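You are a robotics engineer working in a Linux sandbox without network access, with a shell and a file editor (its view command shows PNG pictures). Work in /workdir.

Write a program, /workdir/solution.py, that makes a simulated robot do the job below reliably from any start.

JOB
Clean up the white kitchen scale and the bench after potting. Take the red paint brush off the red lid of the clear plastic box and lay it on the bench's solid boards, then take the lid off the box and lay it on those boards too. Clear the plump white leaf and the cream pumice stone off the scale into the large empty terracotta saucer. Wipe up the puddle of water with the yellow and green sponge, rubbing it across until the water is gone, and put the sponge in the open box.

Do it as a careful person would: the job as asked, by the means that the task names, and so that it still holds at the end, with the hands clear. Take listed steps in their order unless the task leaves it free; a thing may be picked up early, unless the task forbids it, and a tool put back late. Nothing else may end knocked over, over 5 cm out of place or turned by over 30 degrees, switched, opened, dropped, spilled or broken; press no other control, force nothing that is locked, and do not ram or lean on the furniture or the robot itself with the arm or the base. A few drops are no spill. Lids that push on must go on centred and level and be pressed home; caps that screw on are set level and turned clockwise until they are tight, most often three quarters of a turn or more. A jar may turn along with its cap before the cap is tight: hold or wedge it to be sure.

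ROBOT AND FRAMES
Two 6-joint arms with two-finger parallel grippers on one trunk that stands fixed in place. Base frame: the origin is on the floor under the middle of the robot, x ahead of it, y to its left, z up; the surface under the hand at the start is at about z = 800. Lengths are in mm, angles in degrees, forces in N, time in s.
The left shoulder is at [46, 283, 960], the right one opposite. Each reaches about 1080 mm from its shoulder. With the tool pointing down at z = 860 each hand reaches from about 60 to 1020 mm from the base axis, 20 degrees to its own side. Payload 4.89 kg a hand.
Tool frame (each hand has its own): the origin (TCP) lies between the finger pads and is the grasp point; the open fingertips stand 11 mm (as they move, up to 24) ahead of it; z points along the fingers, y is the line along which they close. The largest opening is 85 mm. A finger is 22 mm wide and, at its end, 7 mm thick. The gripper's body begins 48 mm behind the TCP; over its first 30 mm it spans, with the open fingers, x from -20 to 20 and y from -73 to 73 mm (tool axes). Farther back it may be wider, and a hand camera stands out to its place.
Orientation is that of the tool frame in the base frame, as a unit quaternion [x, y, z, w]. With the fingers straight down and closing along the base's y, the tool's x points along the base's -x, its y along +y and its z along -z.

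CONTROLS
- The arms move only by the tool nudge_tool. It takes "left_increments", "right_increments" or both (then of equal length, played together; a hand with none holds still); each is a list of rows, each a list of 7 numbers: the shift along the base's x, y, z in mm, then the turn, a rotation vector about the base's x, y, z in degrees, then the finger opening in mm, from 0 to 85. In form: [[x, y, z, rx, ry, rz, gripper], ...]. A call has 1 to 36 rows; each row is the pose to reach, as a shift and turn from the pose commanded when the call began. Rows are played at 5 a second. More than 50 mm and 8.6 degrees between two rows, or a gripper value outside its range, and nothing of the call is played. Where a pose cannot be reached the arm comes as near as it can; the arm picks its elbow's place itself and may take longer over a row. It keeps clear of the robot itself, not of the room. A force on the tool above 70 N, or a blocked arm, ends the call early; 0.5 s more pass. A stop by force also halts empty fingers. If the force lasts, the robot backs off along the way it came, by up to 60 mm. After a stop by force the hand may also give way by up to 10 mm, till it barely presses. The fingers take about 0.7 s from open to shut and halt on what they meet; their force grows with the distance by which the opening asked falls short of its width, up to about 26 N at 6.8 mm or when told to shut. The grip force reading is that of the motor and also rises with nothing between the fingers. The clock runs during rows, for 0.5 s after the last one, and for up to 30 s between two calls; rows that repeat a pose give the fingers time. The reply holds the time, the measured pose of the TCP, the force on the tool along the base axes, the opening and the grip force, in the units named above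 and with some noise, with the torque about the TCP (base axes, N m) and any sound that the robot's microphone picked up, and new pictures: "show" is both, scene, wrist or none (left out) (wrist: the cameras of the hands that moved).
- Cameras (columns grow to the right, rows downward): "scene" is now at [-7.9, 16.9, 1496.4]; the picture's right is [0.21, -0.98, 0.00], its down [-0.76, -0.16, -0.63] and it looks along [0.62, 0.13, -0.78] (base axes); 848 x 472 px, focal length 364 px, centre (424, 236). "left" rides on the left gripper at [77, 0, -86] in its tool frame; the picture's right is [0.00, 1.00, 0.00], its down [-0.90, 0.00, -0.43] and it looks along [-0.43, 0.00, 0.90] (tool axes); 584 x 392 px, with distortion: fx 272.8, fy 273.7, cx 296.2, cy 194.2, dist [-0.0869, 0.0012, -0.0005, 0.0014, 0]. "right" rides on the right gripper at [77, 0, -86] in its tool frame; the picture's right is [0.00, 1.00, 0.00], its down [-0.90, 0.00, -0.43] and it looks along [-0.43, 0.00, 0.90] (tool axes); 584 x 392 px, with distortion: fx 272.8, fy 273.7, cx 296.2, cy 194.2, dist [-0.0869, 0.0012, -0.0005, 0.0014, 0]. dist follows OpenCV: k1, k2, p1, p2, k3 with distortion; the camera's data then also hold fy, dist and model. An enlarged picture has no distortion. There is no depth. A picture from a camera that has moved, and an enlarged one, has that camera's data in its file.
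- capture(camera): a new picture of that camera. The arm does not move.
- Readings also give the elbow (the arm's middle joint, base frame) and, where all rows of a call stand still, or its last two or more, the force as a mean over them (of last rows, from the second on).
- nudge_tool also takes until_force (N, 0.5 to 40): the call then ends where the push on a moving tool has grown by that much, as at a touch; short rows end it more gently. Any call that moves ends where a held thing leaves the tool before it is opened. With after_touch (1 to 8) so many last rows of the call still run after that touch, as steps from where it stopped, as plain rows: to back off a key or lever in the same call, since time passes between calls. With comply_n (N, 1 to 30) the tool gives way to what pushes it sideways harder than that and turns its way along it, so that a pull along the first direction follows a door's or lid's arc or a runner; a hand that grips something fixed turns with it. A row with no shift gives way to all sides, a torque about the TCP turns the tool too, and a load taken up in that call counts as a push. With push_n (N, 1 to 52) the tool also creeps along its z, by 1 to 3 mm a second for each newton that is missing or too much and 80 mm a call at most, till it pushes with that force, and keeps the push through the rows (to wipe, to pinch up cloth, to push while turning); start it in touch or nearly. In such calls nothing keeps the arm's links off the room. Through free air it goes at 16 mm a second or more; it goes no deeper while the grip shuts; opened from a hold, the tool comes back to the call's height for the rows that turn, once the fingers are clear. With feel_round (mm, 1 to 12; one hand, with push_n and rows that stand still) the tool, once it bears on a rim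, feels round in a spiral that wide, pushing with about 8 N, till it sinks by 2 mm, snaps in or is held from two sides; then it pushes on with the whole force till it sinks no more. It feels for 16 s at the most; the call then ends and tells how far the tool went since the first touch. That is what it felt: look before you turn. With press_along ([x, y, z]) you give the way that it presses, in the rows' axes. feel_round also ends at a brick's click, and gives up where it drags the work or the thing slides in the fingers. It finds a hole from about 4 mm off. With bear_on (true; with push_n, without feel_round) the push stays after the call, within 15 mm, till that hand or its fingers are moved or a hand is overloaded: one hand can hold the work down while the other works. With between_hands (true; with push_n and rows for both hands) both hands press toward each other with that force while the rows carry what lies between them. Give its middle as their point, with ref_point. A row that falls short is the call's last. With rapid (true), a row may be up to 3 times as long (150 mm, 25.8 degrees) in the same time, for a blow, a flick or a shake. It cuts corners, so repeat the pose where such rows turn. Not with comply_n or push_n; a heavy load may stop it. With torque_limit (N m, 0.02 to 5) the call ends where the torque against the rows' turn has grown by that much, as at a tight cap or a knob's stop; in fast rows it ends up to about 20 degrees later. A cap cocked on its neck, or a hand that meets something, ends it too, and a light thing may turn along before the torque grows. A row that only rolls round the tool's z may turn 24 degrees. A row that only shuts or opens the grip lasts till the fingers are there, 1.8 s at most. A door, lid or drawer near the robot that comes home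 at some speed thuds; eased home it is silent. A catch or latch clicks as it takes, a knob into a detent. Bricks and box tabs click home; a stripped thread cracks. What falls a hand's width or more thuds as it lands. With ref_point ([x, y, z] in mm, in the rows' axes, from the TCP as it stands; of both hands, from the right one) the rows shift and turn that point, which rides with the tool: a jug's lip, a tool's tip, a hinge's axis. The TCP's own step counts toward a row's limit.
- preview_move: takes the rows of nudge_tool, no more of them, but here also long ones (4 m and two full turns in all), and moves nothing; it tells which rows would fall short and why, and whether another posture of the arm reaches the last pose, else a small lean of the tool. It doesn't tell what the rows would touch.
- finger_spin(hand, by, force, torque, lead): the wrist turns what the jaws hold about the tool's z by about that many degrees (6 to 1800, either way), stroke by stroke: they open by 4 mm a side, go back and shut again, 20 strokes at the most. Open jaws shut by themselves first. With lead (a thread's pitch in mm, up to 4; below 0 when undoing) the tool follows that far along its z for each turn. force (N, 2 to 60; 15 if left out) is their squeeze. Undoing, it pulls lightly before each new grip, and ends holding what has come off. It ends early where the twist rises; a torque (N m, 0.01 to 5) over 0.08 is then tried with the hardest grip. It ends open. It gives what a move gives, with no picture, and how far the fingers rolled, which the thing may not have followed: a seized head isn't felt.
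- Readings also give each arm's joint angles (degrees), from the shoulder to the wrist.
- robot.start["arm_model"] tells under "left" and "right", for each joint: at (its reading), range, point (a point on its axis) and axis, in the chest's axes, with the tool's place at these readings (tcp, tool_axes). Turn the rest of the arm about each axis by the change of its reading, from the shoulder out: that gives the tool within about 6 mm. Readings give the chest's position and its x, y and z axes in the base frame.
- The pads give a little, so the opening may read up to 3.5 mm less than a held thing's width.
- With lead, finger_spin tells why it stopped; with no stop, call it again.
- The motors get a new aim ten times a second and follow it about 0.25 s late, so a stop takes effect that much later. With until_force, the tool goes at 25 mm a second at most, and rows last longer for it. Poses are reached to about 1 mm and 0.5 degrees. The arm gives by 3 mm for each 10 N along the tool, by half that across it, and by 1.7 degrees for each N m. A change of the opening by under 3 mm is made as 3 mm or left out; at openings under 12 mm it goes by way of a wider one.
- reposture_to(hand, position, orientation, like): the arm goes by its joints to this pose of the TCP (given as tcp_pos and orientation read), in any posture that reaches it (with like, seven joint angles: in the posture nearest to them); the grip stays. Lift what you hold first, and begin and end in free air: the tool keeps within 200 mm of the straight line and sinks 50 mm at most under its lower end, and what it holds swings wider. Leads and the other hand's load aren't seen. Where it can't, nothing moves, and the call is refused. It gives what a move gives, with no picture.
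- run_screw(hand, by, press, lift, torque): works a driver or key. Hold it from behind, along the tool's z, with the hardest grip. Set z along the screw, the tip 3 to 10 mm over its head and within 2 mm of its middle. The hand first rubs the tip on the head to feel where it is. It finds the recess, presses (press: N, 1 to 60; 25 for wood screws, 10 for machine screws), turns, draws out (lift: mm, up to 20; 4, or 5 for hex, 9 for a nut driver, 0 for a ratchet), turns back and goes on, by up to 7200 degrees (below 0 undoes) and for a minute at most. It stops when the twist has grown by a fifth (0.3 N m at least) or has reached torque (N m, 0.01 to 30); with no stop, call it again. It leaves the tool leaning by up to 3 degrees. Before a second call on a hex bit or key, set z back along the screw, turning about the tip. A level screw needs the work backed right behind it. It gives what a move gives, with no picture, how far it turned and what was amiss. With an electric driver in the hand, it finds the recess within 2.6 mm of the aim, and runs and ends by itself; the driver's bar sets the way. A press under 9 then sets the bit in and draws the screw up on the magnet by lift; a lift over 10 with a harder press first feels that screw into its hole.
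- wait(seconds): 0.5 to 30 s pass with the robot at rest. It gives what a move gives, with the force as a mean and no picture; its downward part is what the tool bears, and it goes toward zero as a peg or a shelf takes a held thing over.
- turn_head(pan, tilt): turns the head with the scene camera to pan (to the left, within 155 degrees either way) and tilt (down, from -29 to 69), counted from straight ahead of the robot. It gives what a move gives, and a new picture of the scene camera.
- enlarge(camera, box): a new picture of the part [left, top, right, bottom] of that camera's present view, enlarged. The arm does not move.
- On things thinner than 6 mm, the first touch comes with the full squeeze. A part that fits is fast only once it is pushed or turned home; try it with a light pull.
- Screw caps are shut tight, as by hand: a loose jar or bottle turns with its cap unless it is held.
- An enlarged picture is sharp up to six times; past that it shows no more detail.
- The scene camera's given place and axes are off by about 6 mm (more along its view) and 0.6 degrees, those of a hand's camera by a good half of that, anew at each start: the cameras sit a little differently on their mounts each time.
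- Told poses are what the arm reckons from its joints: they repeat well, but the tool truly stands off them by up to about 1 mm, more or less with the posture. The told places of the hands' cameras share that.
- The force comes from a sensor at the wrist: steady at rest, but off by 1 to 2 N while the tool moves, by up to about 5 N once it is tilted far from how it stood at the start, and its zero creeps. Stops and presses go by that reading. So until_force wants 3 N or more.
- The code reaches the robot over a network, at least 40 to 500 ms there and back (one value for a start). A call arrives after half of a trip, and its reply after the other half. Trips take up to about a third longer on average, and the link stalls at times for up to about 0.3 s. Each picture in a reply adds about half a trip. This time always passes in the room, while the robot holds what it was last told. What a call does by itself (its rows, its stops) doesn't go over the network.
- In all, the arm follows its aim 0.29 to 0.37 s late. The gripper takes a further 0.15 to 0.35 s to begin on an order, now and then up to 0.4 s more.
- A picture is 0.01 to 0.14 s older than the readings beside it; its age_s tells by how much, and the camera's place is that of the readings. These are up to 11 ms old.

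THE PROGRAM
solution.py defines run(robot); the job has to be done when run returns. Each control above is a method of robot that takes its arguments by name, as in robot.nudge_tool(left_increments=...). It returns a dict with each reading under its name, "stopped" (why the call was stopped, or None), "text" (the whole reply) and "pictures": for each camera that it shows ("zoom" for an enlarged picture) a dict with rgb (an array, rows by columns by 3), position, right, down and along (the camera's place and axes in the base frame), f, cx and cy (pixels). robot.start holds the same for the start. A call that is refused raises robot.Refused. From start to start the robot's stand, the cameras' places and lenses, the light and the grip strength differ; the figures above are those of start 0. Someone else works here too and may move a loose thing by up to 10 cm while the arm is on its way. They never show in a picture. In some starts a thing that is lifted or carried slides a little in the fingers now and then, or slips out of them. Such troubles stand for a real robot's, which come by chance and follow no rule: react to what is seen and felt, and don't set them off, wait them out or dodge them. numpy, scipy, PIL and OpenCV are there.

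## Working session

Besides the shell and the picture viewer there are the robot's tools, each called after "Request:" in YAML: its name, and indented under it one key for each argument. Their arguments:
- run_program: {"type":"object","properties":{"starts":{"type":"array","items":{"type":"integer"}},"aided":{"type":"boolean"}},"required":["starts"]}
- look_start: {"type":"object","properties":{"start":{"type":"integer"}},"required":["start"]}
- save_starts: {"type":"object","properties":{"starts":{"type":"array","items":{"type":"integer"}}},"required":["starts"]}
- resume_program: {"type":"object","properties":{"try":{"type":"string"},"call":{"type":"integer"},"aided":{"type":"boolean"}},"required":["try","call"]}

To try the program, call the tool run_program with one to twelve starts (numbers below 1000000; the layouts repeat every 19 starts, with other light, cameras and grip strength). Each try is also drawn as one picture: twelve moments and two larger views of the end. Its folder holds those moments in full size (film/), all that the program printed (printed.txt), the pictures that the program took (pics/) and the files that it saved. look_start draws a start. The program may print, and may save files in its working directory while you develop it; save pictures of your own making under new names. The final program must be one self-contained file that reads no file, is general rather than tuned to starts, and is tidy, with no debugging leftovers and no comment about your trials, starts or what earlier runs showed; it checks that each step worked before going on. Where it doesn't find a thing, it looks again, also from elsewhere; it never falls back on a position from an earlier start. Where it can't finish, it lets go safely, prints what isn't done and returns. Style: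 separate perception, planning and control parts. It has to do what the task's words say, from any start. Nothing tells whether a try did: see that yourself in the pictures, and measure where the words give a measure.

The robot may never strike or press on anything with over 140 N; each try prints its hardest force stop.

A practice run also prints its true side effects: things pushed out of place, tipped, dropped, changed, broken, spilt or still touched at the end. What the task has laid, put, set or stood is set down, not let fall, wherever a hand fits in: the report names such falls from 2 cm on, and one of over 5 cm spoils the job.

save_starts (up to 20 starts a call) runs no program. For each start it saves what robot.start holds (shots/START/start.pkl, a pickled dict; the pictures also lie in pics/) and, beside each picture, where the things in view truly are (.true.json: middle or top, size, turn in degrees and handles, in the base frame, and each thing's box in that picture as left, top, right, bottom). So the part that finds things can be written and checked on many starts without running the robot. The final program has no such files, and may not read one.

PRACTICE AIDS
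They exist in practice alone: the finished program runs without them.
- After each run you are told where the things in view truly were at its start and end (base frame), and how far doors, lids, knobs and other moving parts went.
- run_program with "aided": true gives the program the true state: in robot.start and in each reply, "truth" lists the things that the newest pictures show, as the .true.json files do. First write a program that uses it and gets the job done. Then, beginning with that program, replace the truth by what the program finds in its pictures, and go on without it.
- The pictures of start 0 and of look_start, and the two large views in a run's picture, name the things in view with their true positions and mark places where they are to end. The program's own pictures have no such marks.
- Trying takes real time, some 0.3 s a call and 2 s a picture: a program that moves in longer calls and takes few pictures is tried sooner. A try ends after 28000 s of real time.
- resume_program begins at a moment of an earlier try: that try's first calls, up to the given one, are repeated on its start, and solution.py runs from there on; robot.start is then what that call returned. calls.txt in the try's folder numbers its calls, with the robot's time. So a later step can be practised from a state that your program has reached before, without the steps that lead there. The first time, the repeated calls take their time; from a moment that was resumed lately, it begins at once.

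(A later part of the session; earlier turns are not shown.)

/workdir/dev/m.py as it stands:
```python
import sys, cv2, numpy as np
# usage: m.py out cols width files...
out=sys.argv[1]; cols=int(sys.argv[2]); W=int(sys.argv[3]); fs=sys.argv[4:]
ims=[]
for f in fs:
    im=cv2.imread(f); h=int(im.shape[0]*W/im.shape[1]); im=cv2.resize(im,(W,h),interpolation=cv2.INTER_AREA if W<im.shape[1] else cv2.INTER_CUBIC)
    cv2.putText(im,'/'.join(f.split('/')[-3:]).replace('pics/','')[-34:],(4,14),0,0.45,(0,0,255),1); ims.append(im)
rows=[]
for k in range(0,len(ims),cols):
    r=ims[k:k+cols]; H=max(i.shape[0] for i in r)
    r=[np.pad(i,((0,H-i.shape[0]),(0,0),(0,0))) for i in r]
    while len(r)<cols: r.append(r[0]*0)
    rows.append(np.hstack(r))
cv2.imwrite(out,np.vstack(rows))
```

Request:
run_program:
  starts: [29,31,32,34,35,36]
  aided: true

```text
start 29: the program ran to its end; ended at 209 s after 122 calls; force stops 0; side effects: sponge was laid on the spill, not wiped over it; picture: runs/026_start29/film.png
truly, at the start (base frame, mm): paint brush middle [667.0, -315.0, 872.0], turned 11.0 degrees; cuttings box middle [650.0, -300.0, 830.0], turned 1.0 degrees; cocoon plant leaf middle [691.0, 155.0, 823.0], turned -90.0 degrees; pot saucer middle [890.0, 120.0, 810.0], turned -90.0 degrees; pumice stone middle [692.0, 83.0, 829.0], turned -88.0 degrees; sponge middle [670.0, -100.0, 816.0]; lid middle [650.0, -300.0, 859.0], turned 1.0 degrees; kitchen scale tare button middle [584.0, 65.0, 819.0], slid to -0.0 (shut 0.0, open 2.0); kitchen scale middle [670.0, 120.0, 809.0], turned -90.0 degrees
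truly, at the end (base frame, mm): paint brush middle [662.0, -600.0, 806.0], turned 1.0 degrees; potting bench top [760.0, -300.0, 800.0], turned -90.0 degrees; cuttings box middle [650.0, -297.0, 830.0], turned 0.0 degrees; cocoon plant leaf middle [691.0, 155.0, 823.0], turned -90.0 degrees; pot saucer middle [890.0, 120.0, 810.0], turned -90.0 degrees; pumice stone middle [692.0, 83.0, 829.0], turned -88.0 degrees; sponge middle [670.0, -100.0, 816.0]; lid middle [661.0, -438.0, 813.0], turned 0.0 degrees; shrivelled leaf middle [843.0, -532.0, 803.0], turned -55.0 degrees; tool drawer middle [716.0, -300.0, 705.0], slid to 0.0 (shut 0.0, open 320.0); cream glazed pot middle [875.0, -685.0, 858.0], turned -90.0 degrees; kitchen scale tare button middle [584.0, 65.0, 819.0], slid to -0.0 (shut 0.0, open 2.0); kitchen scale middle [670.0, 120.0, 809.0], turned -90.0 degrees; sprung prong of the tweezer spoon middle [675.0, -822.0, 805.0], turned to -0.0 degrees (shut 0.0, open 15.0); large terracotta pot middle [1058.0, -561.0, 849.0], turned -90.0 degrees
truly, parts that move: kitchen scale tare button slides from 0 (shut) to 2 (open) mm: -0 at the start, -0 to -0 on the way, -0 at the end; label drawer slides from 0 (shut) to 320 (open) mm: 0 at the start, 0 to 0 on the way, 0 at the end; tool drawer slides from 0 (shut) to 320 (open) mm: 0 at the start, 0 to 0 on the way, 0 at the end; sprung prong of the tweezer spoon turns from 0 (shut) to 15 (open) degrees: -0 at the start, -0 to -0 on the way, -0 at the end; cloth drawer slides from 0 (shut) to 320 (open) mm: 0 at the start, 0 to 0 on the way, 0 at the end
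True
True
FAKE SLIP lid 37 [659.0, -360.0, 851.0] 43
Setback: fake.
Setback: the fingers do not hold the lid properly.
True

start 31: the program ran to its end; ended at 175 s after 101 calls; force stops 0; side effects: sponge was laid on the spill, not wiped over it; picture: runs/026_start31/film.png
truly, at the start (base frame, mm): paint brush middle [667.0, -215.0, 872.0], turned 11.0 degrees; potting bench top [760.0, -200.0, 800.0], turned -90.0 degrees; cuttings box middle [650.0, -200.0, 830.0], turned 1.0 degrees; cocoon plant leaf middle [691.0, 255.0, 823.0], turned -90.0 degrees; pot saucer middle [890.0, 220.0, 810.0], turned -90.0 degrees; pumice stone middle [692.0, 183.0, 829.0], turned -88.0 degrees; sponge middle [670.0, 0.0, 816.0]; kitchen scale tare button middle [584.0, 165.0, 819.0], slid to -0.0 (shut 0.0, open 2.0); lid middle [650.0, -200.0, 859.0], turned 1.0 degrees; kitchen scale middle [670.0, 220.0, 809.0], turned -90.0 degrees
truly, at the end (base frame, mm): paint brush middle [662.0, -500.0, 806.0], turned 0.0 degrees; potting bench top [760.0, -200.0, 800.0], turned -90.0 degrees; cuttings box middle [650.0, -200.0, 830.0], turned 1.0 degrees; cocoon plant leaf middle [691.0, 255.0, 823.0], turned -90.0 degrees; pot saucer middle [890.0, 220.0, 810.0], turned -90.0 degrees; pumice stone middle [692.0, 183.0, 829.0], turned -88.0 degrees; sponge middle [670.0, 0.0, 816.0]; lid middle [661.0, -339.0, 813.0], turned 0.0 degrees; shrivelled leaf middle [843.0, -432.0, 803.0], turned -55.0 degrees; tool drawer middle [716.0, -200.0, 705.0], slid to 0.0 (shut 0.0, open 320.0); kitchen scale tare button middle [584.0, 165.0, 819.0], slid to -0.0 (shut 0.0, open 2.0); cream glazed pot middle [875.0, -585.0, 858.0], turned -90.0 degrees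; kitchen scale middle [670.0, 220.0, 809.0], turned -90.0 degrees; sprung prong of the tweezer spoon middle [676.0, -722.0, 805.0], turned to -0.0 degrees (shut 0.0, open 15.0); large terracotta pot middle [1058.0, -461.0, 849.0], turned -90.0 degrees
truly, parts that move: kitchen scale tare button slides from 0 (shut) to 2 (open) mm: -0 at the start, -0 to -0 on the way, -0 at the end; sprung prong of the tweezer spoon turns from 0 (shut) to 15 (open) degrees: -0 at the start, -0 to -0 on the way, -0 at the end; label drawer slides from 0 (shut) to 320 (open) mm: 0 at the start, 0 to 0 on the way, 0 at the end; tool drawer slides from 0 (shut) to 320 (open) mm: 0 at the start, 0 to 0 on the way, 0 at the end; cloth drawer slides from 0 (shut) to 320 (open) mm: 0 at the start, 0 to 0 on the way, 0 at the end
True
True
FAKE SLIP lid 13 [657.0, -259.0, 852.0] 44
Setback: fake.
True

start 32: the program ran to its end; ended at 230 s after 136 calls; force stops 0; side effects: sponge was laid on the spill, not wiped over it; picture: runs/026_start32/film.png
truly, at the start (base frame, mm): paint brush middle [667.0, -265.0, 872.0], turned 11.0 degrees; potting bench top [760.0, -250.0, 800.0], turned -90.0 degrees; cuttings box middle [650.0, -250.0, 830.0], turned 1.0 degrees; cocoon plant leaf middle [691.0, 205.0, 823.0], turned -90.0 degrees; pot saucer middle [890.0, 170.0, 810.0], turned -90.0 degrees; pumice stone middle [692.0, 133.0, 829.0], turned -88.0 degrees; sponge middle [670.0, -50.0, 816.0]; kitchen scale tare button middle [584.0, 115.0, 819.0], slid to -0.0 (shut 0.0, open 2.0); lid middle [650.0, -250.0, 859.0], turned 1.0 degrees; kitchen scale middle [670.0, 170.0, 809.0], turned -90.0 degrees; lid middle [900.0, 305.0, 894.0], turned -90.0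 degrees
truly, at the end (base frame, mm): 
truly, parts that move: kitchen scale tare button slides from 0 (shut) to 2 (open) mm: -0 at the start, -0 to -0 on the way, -0 at the end; label drawer slides from 0 (shut) to 320 (open) mm: 0 at the start, 0 to 0 on the way, 0 at the end; tool drawer slides from 0 (shut) to 320 (open) mm: 0 at the start, 0 to 0 on the way, 0 at the end; sprung prong of the tweezer spoon turns from 0 (shut) to 15 (open) degrees: -0 at the start, -0 to -0 on the way, -0 at the end; cloth drawer slides from 0 (shut) to 320 (open) mm: 0 at the start, 0 to 0 on the way, 0 at the end
True
True
FAKE SLIP lid 64 [675.0, -380.0, 808.0] 180
Setback: fake.
Setback: the fingers missed the lid's raised edge.
Setback: the fingers missed the lid's raised edge.
Setback: the fingers missed the lid's raised edge.
Setback: the fingers missed the lid's raised edge.
Setback: the fingers missed the lid's raised edge.
False

start 34: the program ran to its end; ended at 179 s after 101 calls; force stops 0; side effects: sponge was laid on the spill, not wiped over it; picture: runs/026_start34/film.png
truly, at the start (base frame, mm): paint brush middle [717.0, -265.0, 872.0], turned 11.0 degrees; potting bench top [810.0, -250.0, 800.0], turned -90.0 degrees; cuttings box middle [700.0, -250.0, 830.0], turned 1.0 degrees; cocoon plant leaf middle [741.0, 205.0, 823.0], turned -90.0 degrees; pot saucer middle [940.0, 170.0, 810.0], turned -90.0 degrees; pumice stone middle [742.0, 133.0, 829.0], turned -88.0 degrees; sponge middle [720.0, -50.0, 816.0]; lid middle [700.0, -250.0, 859.0], turned 1.0 degrees; kitchen scale tare button middle [634.0, 115.0, 819.0], slid to -0.0 (shut 0.0, open 2.0); kitchen scale middle [720.0, 170.0, 809.0], turned -90.0 degrees
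truly, at the end (base frame, mm): paint brush middle [712.0, -551.0, 806.0], turned 1.0 degrees; potting bench top [810.0, -250.0, 800.0], turned -90.0 degrees; cuttings box middle [701.0, -249.0, 830.0], turned 0.0 degrees; cocoon plant leaf middle [741.0, 205.0, 823.0], turned -90.0 degrees; pot saucer middle [940.0, 170.0, 810.0], turned -90.0 degrees; pumice stone middle [742.0, 133.0, 829.0], turned -88.0 degrees; sponge middle [720.0, -50.0, 816.0]; lid middle [711.0, -387.0, 813.0], turned 0.0 degrees; shrivelled leaf middle [893.0, -482.0, 803.0], turned -55.0 degrees; tool drawer middle [766.0, -250.0, 705.0], slid to 0.0 (shut 0.0, open 320.0); cream glazed pot middle [925.0, -635.0, 858.0], turned -90.0 degrees; kitchen scale tare button middle [634.0, 115.0, 819.0], slid to -0.0 (shut 0.0, open 2.0); kitchen scale middle [720.0, 170.0, 809.0], turned -90.0 degrees; sprung prong of the tweezer spoon middle [725.0, -772.0, 805.0], turned to -0.0 degrees (shut 0.0, open 15.0); large terracotta pot middle [1108.0, -511.0, 849.0], turned -90.0 degrees
truly, parts that move: kitchen scale tare button slides from 0 (shut) to 2 (open) mm: -0 at the start, -0 to -0 on the way, -0 at the end; label drawer slides from 0 (shut) to 320 (open) mm: 0 at the start, 0 to 0 on the way, 0 at the end; tool drawer slides from 0 (shut) to 320 (open) mm: 0 at the start, 0 to 0 on the way, 0 at the end; sprung prong of the tweezer spoon turns from 0 (shut) to 15 (open) degrees: -0 at the start, -0 to -0 on the way, -0 at the end; cloth drawer slides from 0 (shut) to 320 (open) mm: 0 at the start, 0 to 0 on the way, 0 at the end
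True
True
FAKE SLIP lid 31 [703.0, -280.0, 867.0] 19
Setback: fake.
True

start 35: the program ran to its end; ended at 193 s after 105 calls; force stops 0; side effects: sponge was laid on the spill, not wiped over it; picture: runs/026_start35/film.png
truly, at the start (base frame, mm): paint brush middle [667.0, -315.0, 872.0], turned 11.0 degrees; potting bench top [760.0, -300.0, 800.0], turned -90.0 degrees; cuttings box middle [650.0, -300.0, 830.0], turned 1.0 degrees; cocoon plant leaf middle [691.0, 155.0, 823.0], turned -90.0 degrees; pot saucer middle [890.0, 120.0, 810.0], turned -90.0 degrees; pumice stone middle [692.0, 83.0, 829.0], turned -88.0 degrees; sponge middle [670.0, -100.0, 816.0]; lid middle [650.0, -300.0, 859.0], turned 1.0 degrees; kitchen scale tare button middle [584.0, 65.0, 819.0], slid to -0.0 (shut 0.0, open 2.0); kitchen scale middle [670.0, 120.0, 809.0], turned -90.0 degrees; tool drawer middle [716.0, -300.0, 705.0], slid to 0.0 (shut 0.0, open 320.0); lid middle [900.0, 255.0, 894.0], turned -90.0 degrees
truly, at the end (base frame, mm): paint brush middle [663.0, -601.0, 806.0], turned 0.0 degrees; potting bench top [760.0, -300.0, 800.0], turned -90.0 degrees; cuttings box middle [651.0, -299.0, 830.0], turned 0.0 degrees; cocoon plant leaf middle [691.0, 155.0, 823.0], turned -90.0 degrees; pot saucer middle [890.0, 120.0, 810.0], turned -90.0 degrees; pumice stone middle [692.0, 83.0, 829.0], turned -88.0 degrees; sponge middle [670.0, -100.0, 816.0]; lid middle [660.0, -438.0, 813.0], turned 0.0 degrees; shrivelled leaf middle [843.0, -532.0, 803.0], turned -55.0 degrees; tool drawer middle [716.0, -300.0, 705.0], slid to 0.0 (shut 0.0, open 320.0); cream glazed pot middle [875.0, -685.0, 858.0], turned -90.0 degrees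; kitchen scale tare button middle [584.0, 65.0, 819.0], slid to -0.0 (shut 0.0, open 2.0); kitchen scale middle [670.0, 120.0, 809.0], turned -90.0 degrees; sprung prong of the tweezer spoon middle [675.0, -822.0, 805.0], turned to -0.0 degrees (shut 0.0, open 15.0); large terracotta pot middle [1058.0, -561.0, 849.0], turned -90.0 degrees
truly, parts that move: kitchen scale tare button slides from 0 (shut) to 2 (open) mm: -0 at the start, -0 to -0 on the way, -0 at the end; tool drawer slides from 0 (shut) to 320 (open) mm: 0 at the start, 0 to 0 on the way, 0 at the end; label drawer slides from 0 (shut) to 320 (open) mm: 0 at the start, 0 to 0 on the way, 0 at the end; sprung prong of the tweezer spoon turns from 0 (shut) to 15 (open) degrees: -0 at the start, -0 to -0 on the way, -0 at the end; cloth drawer slides from 0 (shut) to 320 (open) mm: 0 at the start, 0 to 0 on the way, 0 at the end
True
True
FAKE SLIP lid 3 [653.0, -329.0, 867.0] 18
Setback: fake.
Setback: what the right hand held has slipped out.
True

start 36: the program ran to its end; ended at 180 s after 101 calls; force stops 0; side effects: sponge was laid on the spill, not wiped over it; picture: runs/026_start36/film.png
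truly, at the start (base frame, mm): paint brush middle [717.0, -265.0, 872.0], turned 11.0 degrees; potting bench top [810.0, -250.0, 800.0], turned -90.0 degrees; cuttings box middle [700.0, -250.0, 830.0], turned 1.0 degrees; cocoon plant leaf middle [741.0, 205.0, 823.0], turned -90.0 degrees; pot saucer middle [940.0, 170.0, 810.0], turned -90.0 degrees; pumice stone middle [742.0, 133.0, 829.0], turned -88.0 degrees; sponge middle [720.0, -50.0, 816.0]; lid middle [700.0, -250.0, 859.0], turned 1.0 degrees; kitchen scale tare button middle [634.0, 115.0, 819.0], slid to -0.0 (shut 0.0, open 2.0); kitchen scale middle [720.0, 170.0, 809.0], turned -90.0 degrees
truly, at the end (base frame, mm): paint brush middle [710.0, -551.0, 806.0], turned 1.0 degrees; potting bench top [810.0, -250.0, 800.0], turned -90.0 degrees; cuttings box middle [700.0, -249.0, 830.0], turned 0.0 degrees; cocoon plant leaf middle [741.0, 205.0, 823.0], turned -90.0 degrees; pot saucer middle [940.0, 170.0, 810.0], turned -90.0 degrees; pumice stone middle [742.0, 133.0, 829.0], turned -88.0 degrees; sponge middle [720.0, -50.0, 816.0]; lid middle [710.0, -388.0, 813.0], turned 0.0 degrees; shrivelled leaf middle [893.0, -482.0, 803.0], turned -55.0 degrees; tool drawer middle [766.0, -250.0, 705.0], slid to 0.0 (shut 0.0, open 320.0); cream glazed pot middle [925.0, -635.0, 858.0], turned -90.0 degrees; kitchen scale tare button middle [634.0, 115.0, 819.0], slid to -0.0 (shut 0.0, open 2.0); kitchen scale middle [720.0, 170.0, 809.0], turned -90.0 degrees; sprung prong of the tweezer spoon middle [725.0, -772.0, 805.0], turned to -0.0 degrees (shut 0.0, open 15.0); large terracotta pot middle [1108.0, -511.0, 849.0], turned -90.0 degrees
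truly, parts that move: kitchen scale tare button slides from 0 (shut) to 2 (open) mm: -0 at the start, -0 to -0 on the way, -0 at the end; label drawer slides from 0 (shut) to 320 (open) mm: 0 at the start, 0 to 0 on the way, 0 at the end; tool drawer slides from 0 (shut) to 320 (open) mm: 0 at the start, 0 to 0 on the way, 0 at the end; sprung prong of the tweezer spoon turns from 0 (shut) to 15 (open) degrees: -0 at the start, -0 to -0 on the way, -0 at the end; cloth drawer slides from 0 (shut) to 320 (open) mm: 0 at the start, 0 to 0 on the way, 0 at the end
True
True
FAKE SLIP lid 7 [702.0, -267.0, 869.0] 12
Setback: fake.
True
```

```bash
cd /workdir; show(){ n=$(grep -n "FAKE SLIP" runs/026_start$1/log.txt | sed -n 1p | cut -d: -f1); sed -n "$((n+$3)),$((n+$2))p" runs/026_start$1/log.txt | cut -c1-135 | grep -v "capture"; echo =====; }; show 32 36 6; show 35 36 9;  show 29 44 9; python3 dev/m.py viz/a.png 2 584 $(ls runs/026_start32/pics/*right.png | tail -2)
```

```text
66 t124 l 14 [ 481.  329. 1100.] gap 85.1 gf 0.0 F [-0.1, 0.1, -0.6] 
68 t126 r 7 [ 701. -380. 1030.] gap 84.7 gf 0.1 F [-0.2, -0.1, 0.4] 
   TILT [ 675. -384.  811.] yaw 185 z 804 tilt 15 ([675.0, -380.0, 808.0], 6.0, 180)
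71 t128 r 4 [ 649. -388. 1091.] gap 84.7 gf 0.0 F [0.4, 0.0, 0.4] 
73 t131 r 8 [ 672. -342.  895.] gap 44.9 gf 0.1 F [0.3, 0.1, 0.2] 
74 t135 r 17 [ 672. -342.  845.] gap 44.9 gf 0.0 F [0.3, -0.5, 0.6] 
75 t137 r 3 [ 672. -342.  845.] gap 0.0 gf 26.9 F [0.2, -0.1, 0.4] 
76 t139 r 6 [ 672. -342.  835.] gap 0.0 gf 27.9 F [0.2, 0.2, 0.7] stopped in row 6 (right hand): TOUCH
77 t140 r 3 [ 672. -342.  835.] gap 14.1 gf 0.1 F [0.5, 0.0, 1.0] 
      true lid [675.0, -380.0, 808.0] -> [674.0, -373.0, 808.0] 6.0 180
78 t142 r 5 [ 672. -342.  885.] gap 14.1 gf 0.0 F [-0.1, 0.6, 0.3] 
79 t143 r 2 [ 671. -342.  950.] gap 14.1 gf 0.0 F [0.3, 0.0, 0.0] 
80 t145 r 9 [ 500. -450. 1100.] gap 85.1 gf 0.0 F [0.3, -0.2, -0.1] 
82 t147 r 7 [ 682. -342. 1029.] gap 85.1 gf 0.0 F [0.1, 0.1, 0.2] 
   TILT [ 675. -376.  812.] yaw 185 z 804 tilt 14 ([674.0, -373.0, 808.0], 6.0, 180)
85 t149 r 4 [ 650. -388. 1090.] gap 85.1 gf 0.0 F [0.5, 0.2, 0.3] 
87 t152 r 8 [ 672. -334.  893.] gap 44.0 gf 0.1 F [0.7, 0.2, 0.2] 
88 t156 r 17 [ 673. -335.  843.] gap 44.0 gf 0.1 F [0.3, 0.3, 0.1] 
89 t158 r 3 [ 673. -335.  843.] gap 0.0 gf 21.2 F [0.2, -0.1, 0.3] 
90 t160 r 6 [ 672. -335.  835.] gap 0.0 gf 21.3 F [0.3, -0.3, 0.7] stopped in row 5 (right hand): TOUCH
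91 t161 r 3 [ 672. -335.  835.] gap 14.1 gf 0.2 F [0.5, 0.3, 1.1] 
      true lid [674.0, -373.0, 808.0] -> [673.0, -365.0, 808.0] 6.0 180
92 t162 r 5 [ 672. -335.  885.] gap 14.1 gf 0.0 F [0.3, 0.4, -0.4] 
93 t164 r 2 [ 672. -335.  949.] gap 14.1 gf 0.0 F [0.6, 0.2, -0.6] 
94 t166 r 9 [ 500. -450. 1099.] gap 85.1 gf 0.1 F [0.6, 0.2, -0.3] 
96 t168 r 8 [ 682. -334. 1030.] gap 85.1 gf 0.0 F [0.1, 0.2, -0.5] 
=====
   TILT [ 653. -370.  837.] yaw 180 z 831 tilt 46 ([651.0, -369.0, 840.0], 0.0, 44)
71 t135 r 4 [ 651. -438. 1090.] gap 85.3 gf 0.0 F [0.3, 0.2, -0.5] 
73 t138 r 7 [ 653. -341.  939.] gap 44.0 gf 0.1 F [-0.1, 0.5, -0.4] 
74 t142 r 17 [ 653. -341.  889.] gap 44.0 gf 0.0 F [-0.3, 0.1, 0.6] 
75 t144 r 3 [ 653. -341.  889.] gap 20.4 gf 21.2 F [0.0, 0.0, 0.7] 
76 t149 r 22 [ 660. -429.  910.] gap 20.0 gf 20.6 F [0.5, 0.1, -1.0] 
      true lid [651.0, -372.0, 840.0] -> [658.0, -461.0, 861.0] 0.0 44
77 t152 r 17 [ 660. -411.  877.] gap 0.0 gf 16.5 F [0.3, 0.2, -0.2] stopped in row 10 (right hand): the held thing left the tool; the c
      true lid [658.0, -461.0, 861.0] -> [660.0, -487.0, 813.0] -8.0 3
78 t153 r 4 [ 660. -410.  917.] gap 0.0 gf 15.8 F [0.3, 0.5, -0.6] 
79 t154 r 1 [ 660. -410.  950.] gap 0.0 gf 16.8 F [1.2, 0.2, -0.9] 
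80 t157 r 8 [ 500. -450. 1100.] gap 85.3 gf 0.2 F [0.8, -0.1, -1.2] 
82 t159 r 7 [ 670. -410. 1031.] gap 84.8 gf 0.1 F [0.4, -0.1, -0.1] 
   TILT [ 662. -490.  808.] yaw 173 z 800 tilt 4 ([660.0, -487.0, 813.0], -8.0, 3)
85 t161 r 4 [ 662. -489.  990.] gap 84.8 gf 0.0 F [0.4, 0.3, -0.7] 
   LOC lid [ 660. -487.] yaw -8 z 805 s 0.95 err [0.3 0.4] -0
88 t164 r 5 [ 650. -438. 1091.] gap 85.3 gf 0.1 F [-0.3, -0.3, -0.8] 
90 t167 r 8 [ 654. -529.  894.] gap 30.4 gf 0.1 F [-0.6, 0.1, -0.3] 
   LOC lid [ 660. -486.] yaw -9 z 805 s 0.92 err [0.5 1.1] -1
92 t169 r 2 [ 654. -528.  889.] gap 30.4 gf 0.1 F [0.1, -0.2, 0.3] 
93 t172 r 7 [ 654. -529.  858.] gap 30.4 gf 0.1 F [0.5, 0.4, -0.6] 
94 t176 r 22 [ 654. -528.  842.] gap 30.4 gf 0.0 F [-0.3, -0.1, 0.2] stopped in row 18 (right hand): TOUCH
=====
   TILT [ 656. -378.  835.] yaw 182 z 829 tilt 44 ([655.0, -378.0, 839.0], 2.0, 42)
71 t130 r 4 [ 651. -438. 1090.] gap 85.1 gf 0.1 F [0.0, 0.3, -0.4] 
73 t132 r 7 [ 655. -347.  937.] gap 44.4 gf 0.0 F [0.6, 0.2, 0.2] 
74 t136 r 17 [ 655. -348.  886.] gap 44.4 gf 0.1 F [0.1, -0.1, 0.2] 
75 t138 r 3 [ 655. -348.  890.] gap 15.6 gf 32.1 F [0.4, -0.2, 6.4] 
      true lid [655.0, -378.0, 839.0] -> [655.0, -384.0, 846.0] 2.0 29
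76 t143 r 21 [ 660. -426.  909.] gap 13.6 gf 32.1 F [0.5, 0.0, 0.1] 
      true lid [655.0, -384.0, 846.0] -> [658.0, -465.0, 869.0] 0.0 19
77 t147 r 17 [ 660. -396.  849.] gap 12.3 gf 31.7 F [0.6, 1.6, 4.2] 
      true lid [658.0, -465.0, 869.0] -> [658.0, -439.0, 817.0] 0.0 7
78 t149 r 3 [ 660. -396.  850.] gap 26.4 gf 0.0 F [0.2, 0.1, 0.0] 
      true lid [658.0, -439.0, 817.0] -> [657.0, -438.0, 813.0] 0.0 3
79 t151 r 5 [ 660. -396.  897.] gap 26.4 gf 0.0 F [0.4, 0.0, -0.4] 
81 t153 r 6 [ 660. -438.  990.] gap 85.1 gf 0.1 F [0.4, 0.5, -0.3] 
   LOC lid [ 656. -438.] yaw -0 z 805 s 0.95 err [-0.7  0.4] -0
84 t156 r 5 [ 650. -438. 1090.] gap 85.1 gf 0.0 F [0.2, 0.2, -0.3] 
86 t158 r 8 [ 656. -481.  894.] gap 29.9 gf 0.1 F [0.3, -0.3, 0.0] 
   LOC lid [ 657. -437.] yaw -1 z 805 s 0.92 err [0.2 1.3] -1
88 t160 r 2 [ 656. -480.  888.] gap 29.9 gf 0.1 F [-0.1, 0.3, 0.5] 
89 t162 r 7 [ 657. -480.  858.] gap 29.9 gf 0.1 F [0.6, 0.3, 0.0] 
90 t167 r 22 [ 657. -480.  842.] gap 29.9 gf 0.1 F [0.4, 0.5, 0.4] stopped in row 19 (right hand): TOUCH
91 t168 r 1 [ 657. -480.  842.] gap 29.9 gf 0.2 F [0.3, 0.6, 0.3] 
92 t169 r 3 [ 657. -480.  844.] gap 0.0 gf 24.2 F [-0.2, -0.3, 4.0] 
      true lid [657.0, -438.0, 813.0] -> [659.0, -440.0, 825.0] -2.0 19
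93 t170 r 6 [ 657. -480.  844.] gap 0.0 gf 24.7 F [0.0, 0.6, 1.1] stopped in row 3 (right hand): TOUCH
94 t172 r 3 [ 657. -479.  846.] gap 14.1 gf 0.1 F [0.5, -0.2, 2.9] 
      true lid [658.0, -440.0, 825.0] -> [660.0, -432.0, 815.0] -4.0 5
95 t173 r 5 [ 656. -479.  894.] gap 14.1 gf 0.0 F [-0.1, 0.4, 0.2] 
96 t174 r 2 [ 657. -480.  950.] gap 14.1 gf 0.1 F [0.4, 0.0, -0.4] 
97 t177 r 8 [ 499. -449. 1100.] gap 85.1 gf 0.0 F [0.6, 0.3, -0.4] 
99 t179 r 7 [ 667. -481. 1030.] gap 85.1 gf 0.0 F [0.0, 0.2, -0.3] 
=====
```

View /workdir/viz/a.png

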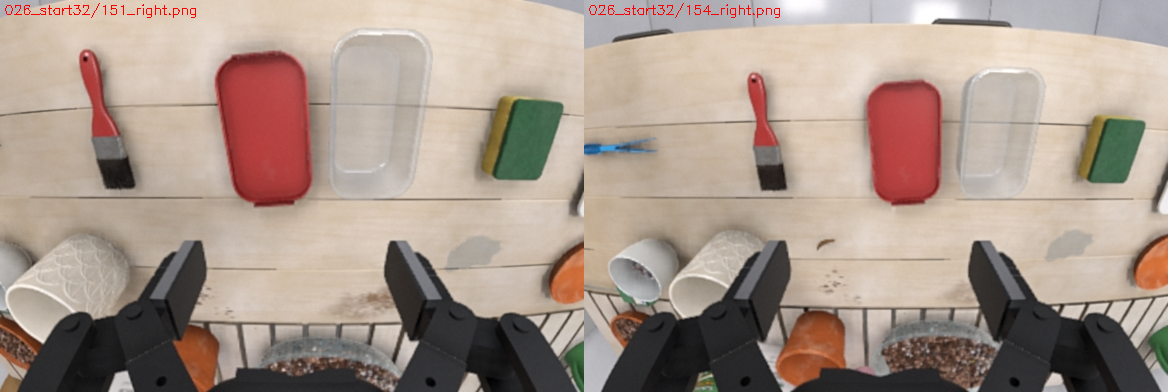

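```bash
cd /workdir && wc -l src/*.py && cat dev/mk.sh && cat src/1_geometry.py
```

```text
  170 src/1_geometry.py
  370 src/2_perception.py
  215 src/3_planning.py
  139 src/4_control.py
  497 src/5_job.py
 1391 total
#!/bin/sh
cat /workdir/src/[1-5]_*.py > /workdir/solution.py
[ "$1" = dev ] && cat /workdir/dev/wrap.py >> /workdir/solution.py
[ -n "$2" ] && cat /workdir/dev/$2.py >> /workdir/solution.py
python3 -m py_compile /workdir/solution.py; rm -rf /workdir/__pycache__
"""Clean up the kitchen scale and the potting bench.

The file has five parts: the things and their geometry, perception (pictures to poses),
planning (poses to spots, ways and strokes), control (arms and cameras) and the job.
Lengths are in mm and angles in degrees, in the robot's base frame.
"""
from dataclasses import dataclass, replace

import cv2
import numpy as np
from scipy import ndimage
from scipy.optimize import least_squares, minimize
from scipy.spatial.transform import Rotation

# ======================================================================================
# Things and geometry
# ======================================================================================

BENCH = 800.0


def heading(yaw):
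    """The level unit vector that points along yaw."""
    return np.array([np.cos(np.radians(yaw)), np.sin(np.radians(yaw))])


def bearing(vector):
    return float(np.degrees(np.arctan2(vector[1], vector[0])))


def turned(points, yaw):
    """Points of the plane, turned about its origin."""
    return np.asarray(points) @ np.array([heading(yaw), heading(yaw + 90)])


def wrapped(angle, period, about=0.0):
    """The angle that is equivalent under the period and lies nearest to `about`."""
    return (angle - about + period / 2) % period - period / 2 + about


def at_height(points, z):
    points = np.asarray(points, float)
    return np.concatenate([points, np.full(points.shape[:-1] + (1,), z)], axis=-1)


def distance(a, b):
    return float(np.linalg.norm(np.subtract(a, b)))


def oblong(length, width, corner, along=0.0):
    """Outline of a rectangle with round corners, shifted `along` its length."""
    quarters = []
    for k, signs in enumerate([(1, 1), (-1, 1), (-1, -1), (1, -1)]):
        centre = np.multiply(signs, [length / 2 - corner, width / 2 - corner]) + [along, 0]
        quarters.append(centre + corner * heading(90 * k + np.linspace(5, 85, 9)).T)
    return np.vstack(quarters)


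def ellipse(length, width):
    return heading(np.arange(0, 360, 10)).T * [length / 2, width / 2]


@dataclass(frozen=True, eq=False)
class Shape:
    """A convex body of one colour, given by outlines at heights over its foot."""
    name: str
    colour: str
    layers: tuple           # (outline, height) pairs, the widest outline first
    period: float = 180.0   # it looks the same after this turn; 0 if it is round
    marks: tuple = ()       # (outline, colour) pairs of further parts that must be seen
    extent: object = None   # the whole thing's outline, where it is more than the body
    rim: float = 0.0        # width of the band that shows the colour, if the inside does not
    pale: bool = False      # its colour is faint, so the shade round it must be seen as well

    @property
    def outline(self):
        return self.layers[0][0] if self.extent is None else self.extent

    @property
    def height(self):
        return max(z for _, z in self.layers)

    @property
    def corners(self):
        return np.vstack([at_height(outline, z) for outline, z in self.layers])


LID = Shape("lid", "red", ((oblong(170, 98, 25), 10), (oblong(165, 93, 23), 17),
                           (oblong(170, 98, 25), 0)))
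BOX = Shape("box", "clear", ((oblong(162, 90, 22), 61), (oblong(148, 76, 18), 0)), rim=6)
SPONGE = Shape("sponge", "sponge", ((oblong(90, 60, 6), 32), (oblong(90, 60, 6), 1)))
STANDING_SPONGES = tuple(
    Shape("standing sponge", "sponge", ((oblong(length, 32, 6), height), (oblong(length, 32, 6), 1)))
    for length, height in ((90, 60), (60, 90)))
SCALE = Shape("scale", "white", ((oblong(220, 170, 15), 18), (oblong(220, 170, 15), 4)))
SAUCER = Shape("saucer", "terracotta", ((ellipse(135, 135), 20), (ellipse(116, 116), 0)), 0)
LEAF = Shape("leaf", "leaf", ((ellipse(47, 11), 5.5), (ellipse(28, 6), 10), (ellipse(28, 6), 1)),
             pale=True)
STONE = Shape("stone", "stone",
              ((ellipse(29, 29), 12), (ellipse(22, 22), 22), (ellipse(22, 22), 1)), period=0)
# The brush's origin is the middle of its ferrule; its yaw points to the bristles.
BRUSH = Shape("brush", "black", ((oblong(37, 38, 2, 32), 11), (oblong(37, 38, 2, 32), 3)), 360,
              marks=((oblong(18, 30, 2), "steel"), (oblong(60, 12, 2, -50), "red")),
              extent=oblong(165, 38, 4, -31))

LID_ON_BOX = BENCH + 51     # height of the lid's skirt on the box, and on the bench
LID_ON_BENCH = BENCH + 5
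FLOOR_THICKNESS = 4         # of the box and of the saucer


@dataclass(frozen=True, eq=False)
class Thing:
    """A shape at a place; z is the height of its foot, and a tilt raises its right side."""
    shape: Shape
    xy: np.ndarray
    yaw: float
    z: float
    score: float = 1.0
    tilt: float = 0.0

    @property
    def top(self):
        return self.z + self.shape.height

    def point(self, along, across=0.0):
        return self.xy + turned([along, across], self.yaw)

    def placed(self, points):
        """Base-frame places of points that are given in the thing's own axes."""
        rotation = Rotation.from_euler("ZX", [self.yaw, -self.tilt], degrees=True)
        return at_height(self.xy, self.z) + rotation.apply(points)

    def moved(self, shift):
        return replace(self, xy=self.xy + shift)

    def outline(self, margin=0.0):
        outline = self.shape.outline
        middle, half = outline.mean(axis=0), np.ptp(outline, axis=0) / 2
        grown = middle + (outline - middle) * (1 + margin / half)
        return (self.xy + turned(grown, self.yaw)).astype(np.float32)

    def covers(self, xy, margin=0.0):
        """Whether a place, or any of several, lies within the outline and a margin."""
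        outline = self.outline()
        return any(cv2.pointPolygonTest(outline, tuple(place), True) > -margin
                   for place in np.reshape(xy, (-1, 2)).astype(float))

    def meets(self, other, margin):
        return cv2.intersectConvexConvex(self.outline(margin), other.outline())[0] > 0


def tool_rotation(yaw, pitch):
    """Fingers down at pitch 0; a positive pitch leans them toward yaw, across which they close."""
    return Rotation.from_euler("ZY", [yaw, 180 - pitch], degrees=True)


def tip_lead(opening):
    """How far the fingertips stand ahead of the TCP."""
    return float(np.interp(opening, [0, 20, 40, 60, 85], [24.5, 24.6, 22.8, 19.4, 11.3]))


def finger_sections(opening):
    """Corners of cross sections from the fingertips to the gripper's body, in the tool's axes."""
    inner, tip = opening / 2, tip_lead(opening)
    sections = [(11, inner, inner + 9, tip), (13, inner, inner + 19, tip - 36),
                (20, inner - 5, 73, -48), (30, 0, 73, -62)]
    return np.array([[[(x, side * y, z) for x in (-half, half) for y in (near, far)]
                      for half, near, far, z in sections] for side in (-1, 1)])
```

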